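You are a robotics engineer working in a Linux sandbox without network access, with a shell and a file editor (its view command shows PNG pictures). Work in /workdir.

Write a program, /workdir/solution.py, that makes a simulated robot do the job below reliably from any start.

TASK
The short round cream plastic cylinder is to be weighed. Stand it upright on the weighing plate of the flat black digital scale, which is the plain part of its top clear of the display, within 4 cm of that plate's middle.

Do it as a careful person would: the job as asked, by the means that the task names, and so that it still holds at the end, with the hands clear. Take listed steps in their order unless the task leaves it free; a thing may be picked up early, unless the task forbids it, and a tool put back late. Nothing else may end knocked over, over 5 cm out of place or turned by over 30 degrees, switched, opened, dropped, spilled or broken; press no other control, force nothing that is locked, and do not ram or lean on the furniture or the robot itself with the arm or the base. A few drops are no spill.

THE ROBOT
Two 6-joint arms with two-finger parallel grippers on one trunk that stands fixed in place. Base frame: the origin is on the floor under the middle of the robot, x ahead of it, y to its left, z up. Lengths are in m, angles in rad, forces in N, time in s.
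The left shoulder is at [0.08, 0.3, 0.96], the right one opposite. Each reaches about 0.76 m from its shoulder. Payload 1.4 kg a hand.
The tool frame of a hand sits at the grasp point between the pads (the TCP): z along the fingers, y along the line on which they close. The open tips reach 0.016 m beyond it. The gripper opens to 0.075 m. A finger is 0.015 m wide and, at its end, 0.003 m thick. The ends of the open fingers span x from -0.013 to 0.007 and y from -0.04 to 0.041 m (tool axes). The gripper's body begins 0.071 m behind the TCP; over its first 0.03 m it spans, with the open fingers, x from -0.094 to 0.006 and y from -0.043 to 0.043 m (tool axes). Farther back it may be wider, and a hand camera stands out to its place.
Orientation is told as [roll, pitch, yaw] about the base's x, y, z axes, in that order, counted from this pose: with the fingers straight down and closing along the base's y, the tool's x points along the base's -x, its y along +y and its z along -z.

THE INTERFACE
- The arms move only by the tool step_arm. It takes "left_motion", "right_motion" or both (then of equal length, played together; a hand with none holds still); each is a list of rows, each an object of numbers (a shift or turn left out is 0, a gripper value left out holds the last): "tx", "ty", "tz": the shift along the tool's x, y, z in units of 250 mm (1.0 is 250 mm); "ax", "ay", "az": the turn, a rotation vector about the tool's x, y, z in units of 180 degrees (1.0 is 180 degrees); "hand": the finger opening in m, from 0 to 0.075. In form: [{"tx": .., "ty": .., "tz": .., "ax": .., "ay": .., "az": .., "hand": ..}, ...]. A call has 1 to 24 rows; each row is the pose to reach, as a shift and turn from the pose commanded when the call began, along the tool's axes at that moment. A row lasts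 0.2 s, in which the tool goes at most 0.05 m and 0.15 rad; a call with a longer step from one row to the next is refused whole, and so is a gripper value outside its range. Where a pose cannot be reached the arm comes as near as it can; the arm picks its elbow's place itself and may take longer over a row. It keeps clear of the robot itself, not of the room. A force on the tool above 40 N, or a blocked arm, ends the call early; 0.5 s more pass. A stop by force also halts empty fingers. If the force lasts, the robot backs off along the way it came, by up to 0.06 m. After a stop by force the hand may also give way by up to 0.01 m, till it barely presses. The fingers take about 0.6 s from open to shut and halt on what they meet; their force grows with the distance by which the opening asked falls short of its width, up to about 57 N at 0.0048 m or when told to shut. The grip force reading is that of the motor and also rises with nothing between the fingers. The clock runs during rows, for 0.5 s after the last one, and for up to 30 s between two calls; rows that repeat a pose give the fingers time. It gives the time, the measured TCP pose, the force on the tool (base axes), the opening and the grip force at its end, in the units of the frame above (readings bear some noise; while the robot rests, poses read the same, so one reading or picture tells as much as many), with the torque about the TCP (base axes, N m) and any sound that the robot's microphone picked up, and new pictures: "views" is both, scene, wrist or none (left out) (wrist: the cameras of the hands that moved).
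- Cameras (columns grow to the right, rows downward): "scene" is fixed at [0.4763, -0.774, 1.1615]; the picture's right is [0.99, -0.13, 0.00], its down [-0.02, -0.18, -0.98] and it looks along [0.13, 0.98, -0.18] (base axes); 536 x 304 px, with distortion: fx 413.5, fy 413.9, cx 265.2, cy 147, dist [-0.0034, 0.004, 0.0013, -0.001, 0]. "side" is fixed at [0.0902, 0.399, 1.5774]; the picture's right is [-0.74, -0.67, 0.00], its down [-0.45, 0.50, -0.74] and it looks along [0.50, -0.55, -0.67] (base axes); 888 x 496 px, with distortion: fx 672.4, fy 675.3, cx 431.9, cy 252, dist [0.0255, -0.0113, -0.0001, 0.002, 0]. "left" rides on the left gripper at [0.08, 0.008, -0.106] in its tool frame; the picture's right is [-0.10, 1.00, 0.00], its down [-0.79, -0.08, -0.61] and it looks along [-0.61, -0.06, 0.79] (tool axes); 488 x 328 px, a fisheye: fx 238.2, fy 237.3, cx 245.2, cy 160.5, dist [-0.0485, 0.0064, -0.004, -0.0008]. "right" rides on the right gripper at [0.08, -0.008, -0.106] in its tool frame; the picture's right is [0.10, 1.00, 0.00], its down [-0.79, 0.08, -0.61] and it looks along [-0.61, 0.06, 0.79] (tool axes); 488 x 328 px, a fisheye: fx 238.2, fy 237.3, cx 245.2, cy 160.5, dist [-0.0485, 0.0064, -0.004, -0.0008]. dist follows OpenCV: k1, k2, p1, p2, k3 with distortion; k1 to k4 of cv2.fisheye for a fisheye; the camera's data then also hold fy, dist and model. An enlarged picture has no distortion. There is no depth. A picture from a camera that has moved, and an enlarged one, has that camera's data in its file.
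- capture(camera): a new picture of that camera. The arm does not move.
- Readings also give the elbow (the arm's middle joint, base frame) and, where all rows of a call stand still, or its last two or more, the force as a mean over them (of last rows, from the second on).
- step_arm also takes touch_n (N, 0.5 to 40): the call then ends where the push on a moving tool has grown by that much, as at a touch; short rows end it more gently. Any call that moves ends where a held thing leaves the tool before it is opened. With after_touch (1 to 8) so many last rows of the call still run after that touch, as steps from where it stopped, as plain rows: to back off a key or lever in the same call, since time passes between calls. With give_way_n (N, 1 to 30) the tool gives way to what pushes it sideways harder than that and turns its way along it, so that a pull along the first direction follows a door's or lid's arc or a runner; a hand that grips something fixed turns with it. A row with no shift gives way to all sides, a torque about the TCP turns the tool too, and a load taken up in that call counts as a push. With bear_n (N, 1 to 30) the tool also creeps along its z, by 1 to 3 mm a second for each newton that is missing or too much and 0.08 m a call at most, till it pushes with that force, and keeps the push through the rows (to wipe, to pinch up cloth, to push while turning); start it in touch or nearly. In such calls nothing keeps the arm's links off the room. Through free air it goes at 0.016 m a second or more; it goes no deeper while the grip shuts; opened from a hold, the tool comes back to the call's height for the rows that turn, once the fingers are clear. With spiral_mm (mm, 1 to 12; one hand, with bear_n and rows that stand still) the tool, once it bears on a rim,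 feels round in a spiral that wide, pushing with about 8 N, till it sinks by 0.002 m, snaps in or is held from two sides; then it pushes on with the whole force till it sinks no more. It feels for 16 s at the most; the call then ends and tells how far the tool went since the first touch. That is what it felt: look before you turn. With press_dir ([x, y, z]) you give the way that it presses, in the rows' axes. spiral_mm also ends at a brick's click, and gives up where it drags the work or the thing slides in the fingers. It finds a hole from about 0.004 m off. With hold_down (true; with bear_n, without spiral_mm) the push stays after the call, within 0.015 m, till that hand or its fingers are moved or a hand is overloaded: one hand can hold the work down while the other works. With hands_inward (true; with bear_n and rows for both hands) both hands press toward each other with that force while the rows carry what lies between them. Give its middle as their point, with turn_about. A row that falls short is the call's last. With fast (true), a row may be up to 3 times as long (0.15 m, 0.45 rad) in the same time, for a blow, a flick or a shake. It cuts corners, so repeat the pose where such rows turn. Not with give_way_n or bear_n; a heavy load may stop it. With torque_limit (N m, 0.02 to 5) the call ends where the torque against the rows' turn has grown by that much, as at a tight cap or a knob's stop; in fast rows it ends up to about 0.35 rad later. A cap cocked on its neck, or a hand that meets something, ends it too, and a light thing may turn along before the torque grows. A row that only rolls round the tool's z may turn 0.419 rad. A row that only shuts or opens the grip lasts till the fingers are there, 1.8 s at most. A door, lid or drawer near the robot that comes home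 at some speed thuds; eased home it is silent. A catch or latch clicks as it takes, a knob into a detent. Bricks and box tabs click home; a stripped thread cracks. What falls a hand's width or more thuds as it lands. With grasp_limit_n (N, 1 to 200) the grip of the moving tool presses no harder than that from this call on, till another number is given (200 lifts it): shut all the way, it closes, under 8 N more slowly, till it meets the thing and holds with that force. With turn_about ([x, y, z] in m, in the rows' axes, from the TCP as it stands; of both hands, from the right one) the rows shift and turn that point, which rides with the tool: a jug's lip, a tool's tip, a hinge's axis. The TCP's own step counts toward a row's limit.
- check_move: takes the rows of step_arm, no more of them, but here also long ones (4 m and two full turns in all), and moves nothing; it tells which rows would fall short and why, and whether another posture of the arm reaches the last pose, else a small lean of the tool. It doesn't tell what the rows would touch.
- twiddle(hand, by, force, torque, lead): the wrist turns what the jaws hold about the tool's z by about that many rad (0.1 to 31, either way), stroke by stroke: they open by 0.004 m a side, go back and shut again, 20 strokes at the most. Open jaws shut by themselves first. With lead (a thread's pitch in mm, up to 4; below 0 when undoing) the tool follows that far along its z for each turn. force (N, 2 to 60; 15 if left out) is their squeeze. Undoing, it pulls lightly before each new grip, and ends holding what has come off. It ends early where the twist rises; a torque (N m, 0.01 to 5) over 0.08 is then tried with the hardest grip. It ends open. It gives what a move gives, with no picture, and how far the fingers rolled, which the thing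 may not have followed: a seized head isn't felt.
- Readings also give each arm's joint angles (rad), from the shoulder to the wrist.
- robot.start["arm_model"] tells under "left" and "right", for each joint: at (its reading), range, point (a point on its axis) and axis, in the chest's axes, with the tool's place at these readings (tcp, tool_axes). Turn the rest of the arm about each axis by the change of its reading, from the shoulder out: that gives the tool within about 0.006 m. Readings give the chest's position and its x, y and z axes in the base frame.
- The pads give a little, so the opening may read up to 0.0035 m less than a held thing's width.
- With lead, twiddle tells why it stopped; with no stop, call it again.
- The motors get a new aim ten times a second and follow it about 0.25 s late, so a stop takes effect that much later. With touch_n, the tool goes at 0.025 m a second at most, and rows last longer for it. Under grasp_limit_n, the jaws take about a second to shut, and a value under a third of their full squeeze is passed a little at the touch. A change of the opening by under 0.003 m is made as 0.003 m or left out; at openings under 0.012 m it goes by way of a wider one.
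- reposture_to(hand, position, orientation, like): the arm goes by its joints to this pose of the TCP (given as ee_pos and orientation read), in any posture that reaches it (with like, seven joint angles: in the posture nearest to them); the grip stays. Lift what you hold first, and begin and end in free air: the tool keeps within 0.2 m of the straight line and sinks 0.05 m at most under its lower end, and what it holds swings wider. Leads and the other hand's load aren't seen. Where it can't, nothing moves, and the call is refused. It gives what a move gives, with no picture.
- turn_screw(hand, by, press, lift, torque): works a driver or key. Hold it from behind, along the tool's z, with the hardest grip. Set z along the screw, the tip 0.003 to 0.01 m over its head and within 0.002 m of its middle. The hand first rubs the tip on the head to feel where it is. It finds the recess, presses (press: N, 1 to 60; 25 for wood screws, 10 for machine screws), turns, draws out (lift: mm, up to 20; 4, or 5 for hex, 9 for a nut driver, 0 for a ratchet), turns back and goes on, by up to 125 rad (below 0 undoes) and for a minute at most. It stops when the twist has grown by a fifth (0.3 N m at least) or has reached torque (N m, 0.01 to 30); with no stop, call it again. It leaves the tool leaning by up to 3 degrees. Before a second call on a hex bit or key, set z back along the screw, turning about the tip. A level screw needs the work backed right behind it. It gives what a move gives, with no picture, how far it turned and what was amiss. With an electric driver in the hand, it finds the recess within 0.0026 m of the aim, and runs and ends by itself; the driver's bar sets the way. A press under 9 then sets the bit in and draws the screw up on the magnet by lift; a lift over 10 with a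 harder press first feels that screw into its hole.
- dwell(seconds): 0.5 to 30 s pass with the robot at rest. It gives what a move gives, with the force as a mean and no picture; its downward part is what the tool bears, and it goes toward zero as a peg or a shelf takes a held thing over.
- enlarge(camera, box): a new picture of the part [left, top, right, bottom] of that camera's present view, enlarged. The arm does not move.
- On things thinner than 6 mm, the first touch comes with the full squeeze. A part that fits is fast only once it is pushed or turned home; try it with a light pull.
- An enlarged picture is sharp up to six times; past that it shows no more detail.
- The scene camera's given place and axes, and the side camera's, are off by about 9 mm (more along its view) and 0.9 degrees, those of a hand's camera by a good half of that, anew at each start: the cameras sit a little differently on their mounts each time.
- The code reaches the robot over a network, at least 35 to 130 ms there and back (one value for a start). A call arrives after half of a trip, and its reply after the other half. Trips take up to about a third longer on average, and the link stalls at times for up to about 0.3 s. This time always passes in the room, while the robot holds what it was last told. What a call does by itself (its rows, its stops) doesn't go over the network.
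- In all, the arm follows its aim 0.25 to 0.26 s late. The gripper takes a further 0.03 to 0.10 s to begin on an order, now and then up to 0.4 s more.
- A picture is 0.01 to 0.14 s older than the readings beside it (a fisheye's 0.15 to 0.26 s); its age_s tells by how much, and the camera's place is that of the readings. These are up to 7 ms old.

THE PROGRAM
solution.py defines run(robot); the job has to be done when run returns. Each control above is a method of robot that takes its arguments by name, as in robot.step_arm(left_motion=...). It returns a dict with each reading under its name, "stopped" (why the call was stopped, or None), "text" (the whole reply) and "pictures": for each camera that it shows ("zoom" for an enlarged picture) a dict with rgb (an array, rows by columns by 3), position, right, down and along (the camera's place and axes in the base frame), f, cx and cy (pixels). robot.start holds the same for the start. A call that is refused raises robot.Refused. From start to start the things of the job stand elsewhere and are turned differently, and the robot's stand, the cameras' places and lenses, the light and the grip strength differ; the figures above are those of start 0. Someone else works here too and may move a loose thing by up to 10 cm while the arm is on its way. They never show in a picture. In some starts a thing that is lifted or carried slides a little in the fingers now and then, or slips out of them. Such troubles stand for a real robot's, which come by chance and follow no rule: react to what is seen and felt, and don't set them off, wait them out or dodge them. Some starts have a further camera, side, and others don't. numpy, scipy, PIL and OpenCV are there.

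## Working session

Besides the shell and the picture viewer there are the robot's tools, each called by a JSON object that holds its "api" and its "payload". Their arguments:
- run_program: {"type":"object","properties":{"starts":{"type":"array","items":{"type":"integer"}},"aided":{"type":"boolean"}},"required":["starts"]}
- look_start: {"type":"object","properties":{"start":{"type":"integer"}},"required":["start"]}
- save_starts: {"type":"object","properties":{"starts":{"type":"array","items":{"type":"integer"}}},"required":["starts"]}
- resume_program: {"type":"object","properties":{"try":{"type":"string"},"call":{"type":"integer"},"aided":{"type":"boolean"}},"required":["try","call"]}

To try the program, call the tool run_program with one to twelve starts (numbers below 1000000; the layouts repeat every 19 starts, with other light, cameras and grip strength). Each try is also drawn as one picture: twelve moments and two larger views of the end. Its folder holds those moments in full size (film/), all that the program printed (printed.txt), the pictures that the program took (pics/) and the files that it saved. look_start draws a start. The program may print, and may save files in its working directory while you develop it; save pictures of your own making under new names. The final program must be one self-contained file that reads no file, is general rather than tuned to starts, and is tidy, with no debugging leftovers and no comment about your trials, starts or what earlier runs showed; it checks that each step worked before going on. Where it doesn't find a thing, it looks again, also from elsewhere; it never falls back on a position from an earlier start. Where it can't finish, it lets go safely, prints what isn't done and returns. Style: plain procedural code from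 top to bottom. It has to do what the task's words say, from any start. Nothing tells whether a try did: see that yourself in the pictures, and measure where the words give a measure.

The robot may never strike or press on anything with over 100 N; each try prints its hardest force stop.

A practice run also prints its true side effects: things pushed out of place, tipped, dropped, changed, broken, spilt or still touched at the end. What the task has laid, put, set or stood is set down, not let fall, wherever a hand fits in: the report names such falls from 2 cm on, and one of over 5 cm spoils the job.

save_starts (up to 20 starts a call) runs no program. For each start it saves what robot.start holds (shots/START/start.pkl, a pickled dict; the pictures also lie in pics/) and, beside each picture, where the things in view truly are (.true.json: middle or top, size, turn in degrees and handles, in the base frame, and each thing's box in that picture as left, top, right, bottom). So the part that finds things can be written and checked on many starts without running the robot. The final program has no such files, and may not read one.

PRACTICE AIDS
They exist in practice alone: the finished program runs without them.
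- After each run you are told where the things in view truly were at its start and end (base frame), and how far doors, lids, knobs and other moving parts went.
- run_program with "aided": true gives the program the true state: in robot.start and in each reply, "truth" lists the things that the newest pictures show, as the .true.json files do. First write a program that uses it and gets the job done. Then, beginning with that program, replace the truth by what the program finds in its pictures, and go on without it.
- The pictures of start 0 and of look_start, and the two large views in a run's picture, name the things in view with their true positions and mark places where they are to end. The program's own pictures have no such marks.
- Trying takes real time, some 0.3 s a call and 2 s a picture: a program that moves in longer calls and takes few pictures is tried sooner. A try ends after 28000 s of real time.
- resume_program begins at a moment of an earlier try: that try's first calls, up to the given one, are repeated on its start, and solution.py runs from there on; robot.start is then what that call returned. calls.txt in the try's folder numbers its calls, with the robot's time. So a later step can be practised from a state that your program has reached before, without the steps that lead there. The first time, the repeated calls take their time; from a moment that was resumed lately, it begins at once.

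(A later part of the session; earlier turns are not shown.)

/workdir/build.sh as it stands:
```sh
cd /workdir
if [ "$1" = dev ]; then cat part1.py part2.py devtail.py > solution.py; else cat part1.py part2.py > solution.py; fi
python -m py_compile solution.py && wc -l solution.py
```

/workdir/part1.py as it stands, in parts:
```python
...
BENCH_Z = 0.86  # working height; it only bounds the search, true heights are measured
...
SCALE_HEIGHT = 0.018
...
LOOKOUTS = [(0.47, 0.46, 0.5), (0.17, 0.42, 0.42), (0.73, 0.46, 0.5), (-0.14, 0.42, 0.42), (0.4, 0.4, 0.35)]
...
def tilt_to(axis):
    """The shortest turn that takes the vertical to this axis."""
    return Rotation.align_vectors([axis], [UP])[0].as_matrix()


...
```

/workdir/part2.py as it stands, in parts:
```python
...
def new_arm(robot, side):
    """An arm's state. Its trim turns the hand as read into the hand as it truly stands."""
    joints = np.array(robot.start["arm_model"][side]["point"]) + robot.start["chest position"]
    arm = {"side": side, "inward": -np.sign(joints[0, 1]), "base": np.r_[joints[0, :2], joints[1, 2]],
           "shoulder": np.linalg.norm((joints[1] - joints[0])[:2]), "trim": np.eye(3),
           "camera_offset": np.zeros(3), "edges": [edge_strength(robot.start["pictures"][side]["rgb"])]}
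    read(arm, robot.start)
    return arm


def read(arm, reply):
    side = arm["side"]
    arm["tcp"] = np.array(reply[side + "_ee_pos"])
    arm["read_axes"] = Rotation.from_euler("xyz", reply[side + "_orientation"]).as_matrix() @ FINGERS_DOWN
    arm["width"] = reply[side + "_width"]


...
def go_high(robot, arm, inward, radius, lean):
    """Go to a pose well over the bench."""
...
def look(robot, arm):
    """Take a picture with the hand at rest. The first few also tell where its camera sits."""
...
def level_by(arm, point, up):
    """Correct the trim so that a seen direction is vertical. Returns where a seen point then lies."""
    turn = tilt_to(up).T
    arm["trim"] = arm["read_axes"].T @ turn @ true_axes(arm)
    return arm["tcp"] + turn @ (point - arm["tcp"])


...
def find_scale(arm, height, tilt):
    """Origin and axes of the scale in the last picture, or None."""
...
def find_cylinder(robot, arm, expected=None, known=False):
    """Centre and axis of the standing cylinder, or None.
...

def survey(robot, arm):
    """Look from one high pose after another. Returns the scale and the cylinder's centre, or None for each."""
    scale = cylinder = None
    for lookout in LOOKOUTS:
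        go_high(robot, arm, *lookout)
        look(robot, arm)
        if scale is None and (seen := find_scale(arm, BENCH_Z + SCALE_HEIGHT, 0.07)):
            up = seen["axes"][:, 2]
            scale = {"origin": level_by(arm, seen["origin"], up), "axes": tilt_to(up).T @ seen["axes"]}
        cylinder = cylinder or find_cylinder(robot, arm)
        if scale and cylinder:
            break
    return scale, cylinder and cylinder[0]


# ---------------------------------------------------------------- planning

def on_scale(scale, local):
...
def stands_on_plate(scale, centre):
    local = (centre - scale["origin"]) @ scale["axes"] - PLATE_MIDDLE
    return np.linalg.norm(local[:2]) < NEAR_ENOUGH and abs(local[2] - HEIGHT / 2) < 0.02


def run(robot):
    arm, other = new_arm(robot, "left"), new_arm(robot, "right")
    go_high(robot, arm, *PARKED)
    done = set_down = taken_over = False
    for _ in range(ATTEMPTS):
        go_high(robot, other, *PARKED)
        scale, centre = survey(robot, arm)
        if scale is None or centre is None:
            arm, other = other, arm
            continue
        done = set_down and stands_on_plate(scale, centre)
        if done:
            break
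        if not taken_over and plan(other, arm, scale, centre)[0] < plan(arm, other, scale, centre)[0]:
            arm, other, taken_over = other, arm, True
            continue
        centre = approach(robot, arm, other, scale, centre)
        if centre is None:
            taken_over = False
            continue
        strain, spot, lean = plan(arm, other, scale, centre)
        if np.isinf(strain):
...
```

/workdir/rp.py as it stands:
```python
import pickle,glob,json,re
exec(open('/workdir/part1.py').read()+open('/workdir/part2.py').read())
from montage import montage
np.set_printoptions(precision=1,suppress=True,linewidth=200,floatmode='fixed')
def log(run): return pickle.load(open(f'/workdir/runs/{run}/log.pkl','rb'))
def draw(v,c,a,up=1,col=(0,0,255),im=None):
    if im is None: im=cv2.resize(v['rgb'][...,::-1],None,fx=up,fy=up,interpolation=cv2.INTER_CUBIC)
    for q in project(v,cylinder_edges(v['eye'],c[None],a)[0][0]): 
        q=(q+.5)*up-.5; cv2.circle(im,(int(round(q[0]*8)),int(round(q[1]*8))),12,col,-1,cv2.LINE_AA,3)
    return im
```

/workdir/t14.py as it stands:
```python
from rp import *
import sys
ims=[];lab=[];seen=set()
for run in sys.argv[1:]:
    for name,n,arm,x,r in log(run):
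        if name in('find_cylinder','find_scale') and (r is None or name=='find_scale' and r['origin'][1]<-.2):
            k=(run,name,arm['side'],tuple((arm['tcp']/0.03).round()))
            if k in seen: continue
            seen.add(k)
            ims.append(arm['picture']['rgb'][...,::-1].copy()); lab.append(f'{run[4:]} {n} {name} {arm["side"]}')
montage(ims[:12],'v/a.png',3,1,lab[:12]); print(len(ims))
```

```bash
cd /workdir; python t14.py 008_start15; for s in 2 11 17 18 6; do echo == $s; grep -v "^ " runs/008_start$s/dev.txt | grep -v "^plan\|^carry True" | cut -c1-170; done
```

```text
8
== 2
find_scale left [629.1 116.3 876.3] yaw -1 trim [0.0 0.0 0.0] cam [-0.4 -0.7  3.0] true [620.0 118.0 878.0]
find_cylinder left [1.60 z1.60] [ 594.9 -112.9  872.4] ax [-0.4 -1.9] rel [-102.7 -129.2  236.2] true [ 586.0 -113.0  877.0]
find_scale right [629.0 122.7 892.2] yaw -0 trim [0.0 0.0 0.0] cam [ 0.0  0.0 -1.5] true [620.0 118.0 878.0]
find_cylinder right [1.70 z1.68] [ 590.6 -102.5  884.2] ax [ 1.4 -0.4] rel [-21.9 -71.4 176.0] true [ 586.0 -113.0  877.0]
find_cylinder right [1.68 z1.68] [ 590.5 -107.2  888.2] ax [-0.5 -0.0] rel [ 16.2  -7.1 102.1] true [ 586.0 -113.0  877.0]
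find_cylinder right [1.69 z1.71] [ 589.8 -107.2  887.1] ax [ 0.1 -0.0] rel [29.5  1.0 68.1] true [ 586.0 -113.0  877.0]
find_cylinder right [1.71 z1.66] [ 590.2 -107.1  887.1] ax [-0.7 -0.4] rel [21.8  1.1 43.2] true [ 586.0 -113.0  877.0]
approach True trim [-2.1  3.4  1.1] cam [-0.7  0.0 -0.1]
pick_up True
find_scale right [621.2 130.8 890.3] yaw 0 trim [-2.1  3.4  1.1] cam [-0.7  0.0 -0.1] true [620.0 118.0 878.0]
lower True expected 911.7 true [569.0  61.0 895.0]
transfer True
find_scale right [619.0 119.8 886.4] yaw -1 trim [-2.1  3.4  1.1] cam [-0.7  0.0 -0.1] true [620.0 118.0 878.0]
find_cylinder right [1.51 1.00 z1.55] [575.1  69.4 906.2] ax [-0.5 -0.7] rel [-78.9  89.7 195.3] true [568.0  60.0 895.0]
find_scale left None trim [-0.7  0.0  0.4] cam [-0.4 -1.1  3.8] true [620.0 118.0 878.0]
find_cylinder left [1.57 z1.64] [577.9  60.4 893.7] ax [ 1.0 -2.4] rel [-29.6  26.9 180.9] true [568.0  60.0 895.0]
find_scale left None trim [-0.7  0.0  0.4] cam [ 0.0 -0.7  3.0] true [620.0 118.0 878.0]
find_scale left [629.8 115.9 883.3] yaw -0 trim [-0.7  0.0  0.4] cam [ 0.0 -0.7  3.0] true [620.0 118.0 878.0]
find_cylinder left [1.45 z1.54] [576.8  59.3 893.4] ax [ 0.3 -0.9] rel [ 14.2   0.7 117.8] true [568.0  60.0 895.0]
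find_cylinder left [1.30 f1.27 zf1.35] [575.5  56.5 895.0] ax [ 0.1 -0.0] rel [23.1 -2.5 66.9] true [568.0  60.0 895.0]
find_cylinder left [1.54 z1.54] [574.9  55.6 894.8] ax [-0.8  0.2] rel [21.2 -2.6 46.3] true [568.0  60.0 895.0]
approach True trim [ 0.8  0.4 -0.6] cam [ 0.0 -0.7  3.0]
pick_up True
find_scale left [628.4 115.0 876.6] yaw -1 trim [ 0.8  0.4 -0.6] cam [ 0.0 -0.7  3.0] true [620.0 118.0 878.0]
lower True expected 901.4 true [624.0 116.0 900.0]
transfer True
find_scale left [626.9 115.0 874.9] yaw -1 trim [ 0.8  0.4 -0.6] cam [ 0.0 -0.7  3.0] true [620.0 118.0 878.0]
find_cylinder left [1.67 z1.68] [634.5 114.3 895.4] ax [ 0.5 -0.8] rel [-51.8  91.7 189.5] true [627.0 114.0 895.0]
== 11
find_scale left [632.7 102.8 893.7] yaw -2 trim [0.0 0.0 0.0] cam [-3.0  8.6 -0.7] true [620.0 118.0 878.0]
find_cylinder left [1.62 1.06 z1.66] [587.7 -71.1 881.7] ax [-0.1 -1.2] rel [-95.3 -94.7 209.5] true [587.0 -60.0 877.0]
find_cylinder left [1.69 z1.72] [588.4 -72.5 891.0] ax [-1.1 -1.0] rel [ 19.1  -2.2 109.7] true [587.0 -60.0 877.0]
find_cylinder left [1.68 z1.69] [587.2 -73.8 891.3] ax [-0.0  0.0] rel [32.8  2.6 67.5] true [587.0 -60.0 877.0]
find_cylinder left [1.61 z1.54] [588.3 -73.6 891.5] ax [-0.4  0.4] rel [20.4  0.9 39.0] true [587.0 -60.0 877.0]
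approach True trim [ 1.0  4.3 -1.0] cam [-3.8  8.6  0.5]
pick_up True
find_scale left [627.0 111.7 891.3] yaw -2 trim [ 1.0  4.3 -1.0] cam [-3.8  8.6  0.5] true [620.0 118.0 878.0]
lower True expected 912.4 true [629.0 117.0 896.0]
transfer True
find_scale left [622.7 105.5 883.8] yaw -1 trim [ 1.0  4.3 -1.0] cam [-3.8  8.6  0.5] true [620.0 118.0 878.0]
find_cylinder left [1.67 0.86 0.65 z1.67] [633.1 106.1 902.9] ax [ 0.5 -0.3] rel [-59.7  83.1 180.1] true [629.0 118.0 895.0]
== 17
find_scale left [685.4 152.3 897.7] yaw -3 trim [0.0 0.0 0.0] cam [1.9 3.7 3.0] true [670.0 168.0 878.0]
find_cylinder left [1.69 1.14 z1.69] [568.3 -59.3 882.0] ax [ 1.6 -1.4] rel [-72.1 -92.4 206.5] true [567.0 -49.0 878.0]
find_cylinder left [1.72 z1.71] [568.4 -61.3 890.3] ax [ 1.3 -1.2] rel [ 22.0  -2.1 111.8] true [567.0 -49.0 878.0]
find_cylinder left [1.71 z1.71] [569.9 -63.6 891.2] ax [-0.2  0.2] rel [32.2 -0.5 66.1] true [567.0 -49.0 878.0]
find_cylinder left [1.71 z1.69] [569.5 -63.3 891.0] ax [-0.4  0.5] rel [26.9 -0.1 39.3] true [567.0 -49.0 878.0]
approach True trim [ 0.5  2.5 -0.3] cam [1.5 3.7 3.8]
pick_up True
find_scale left [679.7 163.4 889.2] yaw -3 trim [ 0.5  2.5 -0.3] cam [1.5 3.7 3.8] true [670.0 168.0 878.0]
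lower True expected 921.4 true [669.0 167.0 903.0]
transfer True
find_scale left [680.6 153.2 889.0] yaw -2 trim [ 0.5  2.5 -0.3] cam [1.5 3.7 3.8] true [670.0 168.0 878.0]
find_cylinder left [1.67 1.19 0.95 0.96 z1.71] [673.6 152.6 903.2] ax [-0.0 -1.0] rel [-77.9 144.9 184.4] true [667.0 166.0 895.0]
== 18
find_scale left [682.5  96.4 877.4] yaw -7 trim [0.0 0.0 0.0] cam [0.0 6.0 1.9] true [670.0 118.0 878.0]
find_cylinder left [1.55 z1.56] [ 618.7 -110.2  875.4] ax [-0.4 -0.9] rel [-120.8 -116.2  246.5] true [628.0 -92.0 877.0]
find_scale right None trim [0.0 0.0 0.0] cam [ 0.8 -1.1 -8.7] true [670.0 118.0 878.0]
find_cylinder right [1.71 0.95 z1.72] [637.8 -76.4 892.2] ax [-1.1 -2.7] rel [-65.7 -57.6 197.9] true [628.0 -92.0 877.0]
find_scale right None trim [0.0 0.0 0.0] cam [ 0.8 -1.5 -8.6] true [670.0 118.0 878.0]
find_scale right [673.6 137.5 901.1] yaw -1 trim [0.0 0.0 0.0] cam [-0.4 -1.1 -4.8] true [670.0 118.0 878.0]
find_cylinder right [1.73 z1.72] [631.9 -87.9 891.9] ax [-0.2 -0.2] rel [ 52.5  -4.3 103.3] true [628.0 -92.0 877.0]
find_cylinder right [1.69 z1.68] [630.9 -89.1 892.0] ax [-0.6 -0.2] rel [41.7  0.5 60.0] true [628.0 -92.0 877.0]
find_cylinder right [1.68 z1.63] [630.1 -88.6 892.0] ax [-0.2  0.0] rel [26.1  0.9 38.3] true [628.0 -92.0 877.0]
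approach True trim [ 1.5  4.1 -0.8] cam [-0.4 -1.1 -4.8]
pick_up True
find_scale right [673.1 127.1 895.0] yaw -0 trim [ 1.5  4.1 -0.8] cam [-0.4 -1.1 -4.8] true [670.0 118.0 878.0]
lower True expected 918.8 true [618.0  67.0 896.0]
transfer True
find_scale right None trim [ 1.5  4.1 -0.8] cam [-0.4 -1.1 -4.8] true [670.0 118.0 878.0]
find_cylinder right [1.62 0.91 z1.60] [625.1  72.3 900.5] ax [0.7 0.7] rel [-126.6   78.4  218.2] true [618.0  65.0 895.0]
find_scale right [678.3 118.7 880.1] yaw -0 trim [ 1.5  4.1 -0.8] cam [-0.4 -1.1 -4.8] true [670.0 118.0 878.0]
find_scale left None trim [ 0.6 -0.3 -0.3] cam [0.4 6.4 1.0] true [670.0 118.0 878.0]
find_cylinder left [1.53 1.07 1.14 z1.53] [622.2  48.4 896.4] ax [ 0.7 -1.4] rel [-75.7  30.0 199.6] true [618.0  65.0 895.0]
find_scale left None trim [ 0.6 -0.3 -0.3] cam [0.4 6.4 1.8] true [670.0 118.0 878.0]
find_scale left [690.3  86.3 881.8] yaw -6 trim [ 0.6 -0.3 -0.3] cam [0.4 6.4 1.8] true [670.0 118.0 878.0]
find_cylinder left [0.83 1.43 1.00 z1.51] [628.0  65.6 898.4] ax [-1.3 -2.9] rel [ 48.5  19.4 106.1] true [618.0  65.0 895.0]
find_cylinder left [1.55 z1.56] [625.9  63.4 897.4] ax [-1.0  0.5] rel [45.0  2.7 60.0] true [618.0  65.0 895.0]
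find_cylinder left [1.58 z1.58] [624.7  64.4 897.3] ax [0.3 0.1] rel [28.6 -1.8 37.2] true [618.0  65.0 895.0]
approach True trim [ 2.2  0.6 -2.6] cam [0.4 6.4 1.8]
pick_up True
find_scale left [679.5 119.2 881.1] yaw -4 trim [ 2.2  0.6 -2.6] cam [0.4 6.4 1.8] true [670.0 118.0 878.0]
lower True expected 906.2 true [680.0 117.0 896.0]
transfer True
find_scale left [675.2  95.6 871.5] yaw -5 trim [ 2.2  0.6 -2.6] cam [0.4 6.4 1.8] true [670.0 118.0 878.0]
find_cylinder left [1.50 1.02 0.90 z1.46] [688.4  99.3 895.6] ax [ 0.6 -0.3] rel [-104.0   97.3  209.5] true [680.0 117.0 895.0]
== 6
find_scale left [669.6 121.8 865.7] yaw 0 trim [0.0 0.0 0.0] cam [-10.1  -2.3   6.3] true [670.0 118.0 878.0]
find_cylinder left [1.66 0.75 z1.66] [605.8 -53.4 871.1] ax [ 0.4 -1.2] rel [-81.7 -78.9 233.5] true [599.0 -57.0 877.0]
find_cylinder left [1.69 z1.69] [604.8 -57.2 873.8] ax [ 0.7 -0.4] rel [ 35.4  -3.8 108.5] true [599.0 -57.0 877.0]
find_cylinder left [1.65 z1.71] [605.9 -59.2 874.4] ax [-0.4  0.4] rel [42.7 -2.2 63.2] true [599.0 -57.0 877.0]
find_cylinder left [1.53 z1.45] [605.5 -59.3 874.0] ax [-0.7  0.2] rel [25.5 -1.1 38.6] true [599.0 -57.0 877.0]
approach True trim [-0.9 -1.3  0.5] cam [-10.5  -1.9   7.9]
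pick_up True
find_scale left [679.6 118.0 872.9] yaw 0 trim [-0.9 -1.3  0.5] cam [-10.5  -1.9   7.9] true [670.0 118.0 878.0]
lower True expected 903.8 true [677.0 117.0 896.0]
transfer True
find_scale left [675.3 123.0 870.6] yaw -0 trim [-0.9 -1.3  0.5] cam [-10.5  -1.9   7.9] true [670.0 118.0 878.0]
find_cylinder left [1.65 1.10 0.88 z1.68] [681.3 124.2 892.1] ax [ 0.9 -1.4] rel [-82.0 122.0 209.5] true [677.0 117.0 895.0]
```

View /workdir/v/a.png

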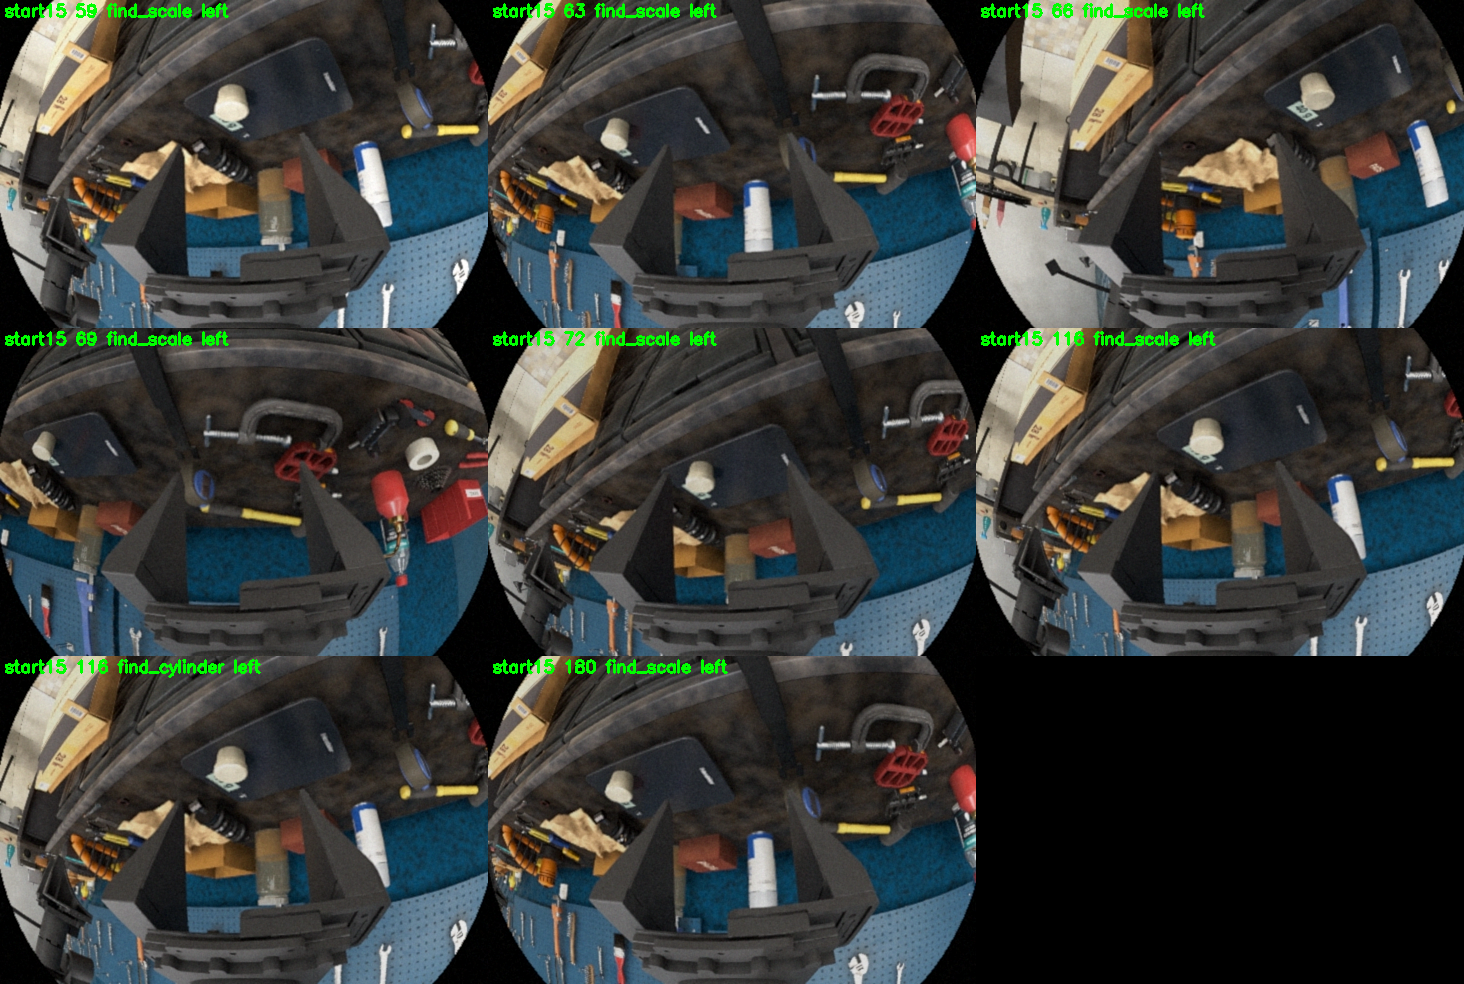

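```bash
cd /workdir; python - <<'E'
s=open('part2.py').read()
old=s[s.index('def survey('):s.index('# ---------------------------------------------------------------- planning')]
new='''def survey(robot, arm):
    """Look from one high pose after another. Returns the scale and the cylinder's centre, or None for each."""
    scale = cylinder = None
    for lookout in LOOKOUTS:
        go_high(robot, arm, *lookout)
        look(robot, arm)
        seen = find_scale(arm, BENCH_Z + SCALE_HEIGHT, 0.07)
        if seen:
            up = seen["axes"][:, 2]
            scale = arm["scale"] = {"origin": level_by(arm, seen["origin"], up), "axes": tilt_to(up).T @ seen["axes"]}
        cylinder = find_cylinder(robot, arm) or cylinder
        if scale and cylinder:
            break
    return scale, cylinder and cylinder[0]


'''
s=s.replace(old,new)
s=s.replace('''"trim": np.eye(3),
''','''"trim": np.eye(3), "scale": None,
''')
old=s[s.index('        scale, centre = survey(robot, arm)'):s.index('        if not taken_over and plan')]
new='''        sighted, centre = survey(robot, arm)
        scale = arm["scale"] or other["scale"]  # the latest sighting serves while the cylinder hides the display
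        placed = set_down and centre is not None and stands_on_plate(scale, centre)
        if placed and sighted:
            done = True
            break
        if placed or scale is None or centre is None:
            arm, other = other, arm
            continue
'''
s=s.replace(old,new)
open('part2.py','w').write(s)
E
sh build.sh dev
```

```text
797 solution.py
```

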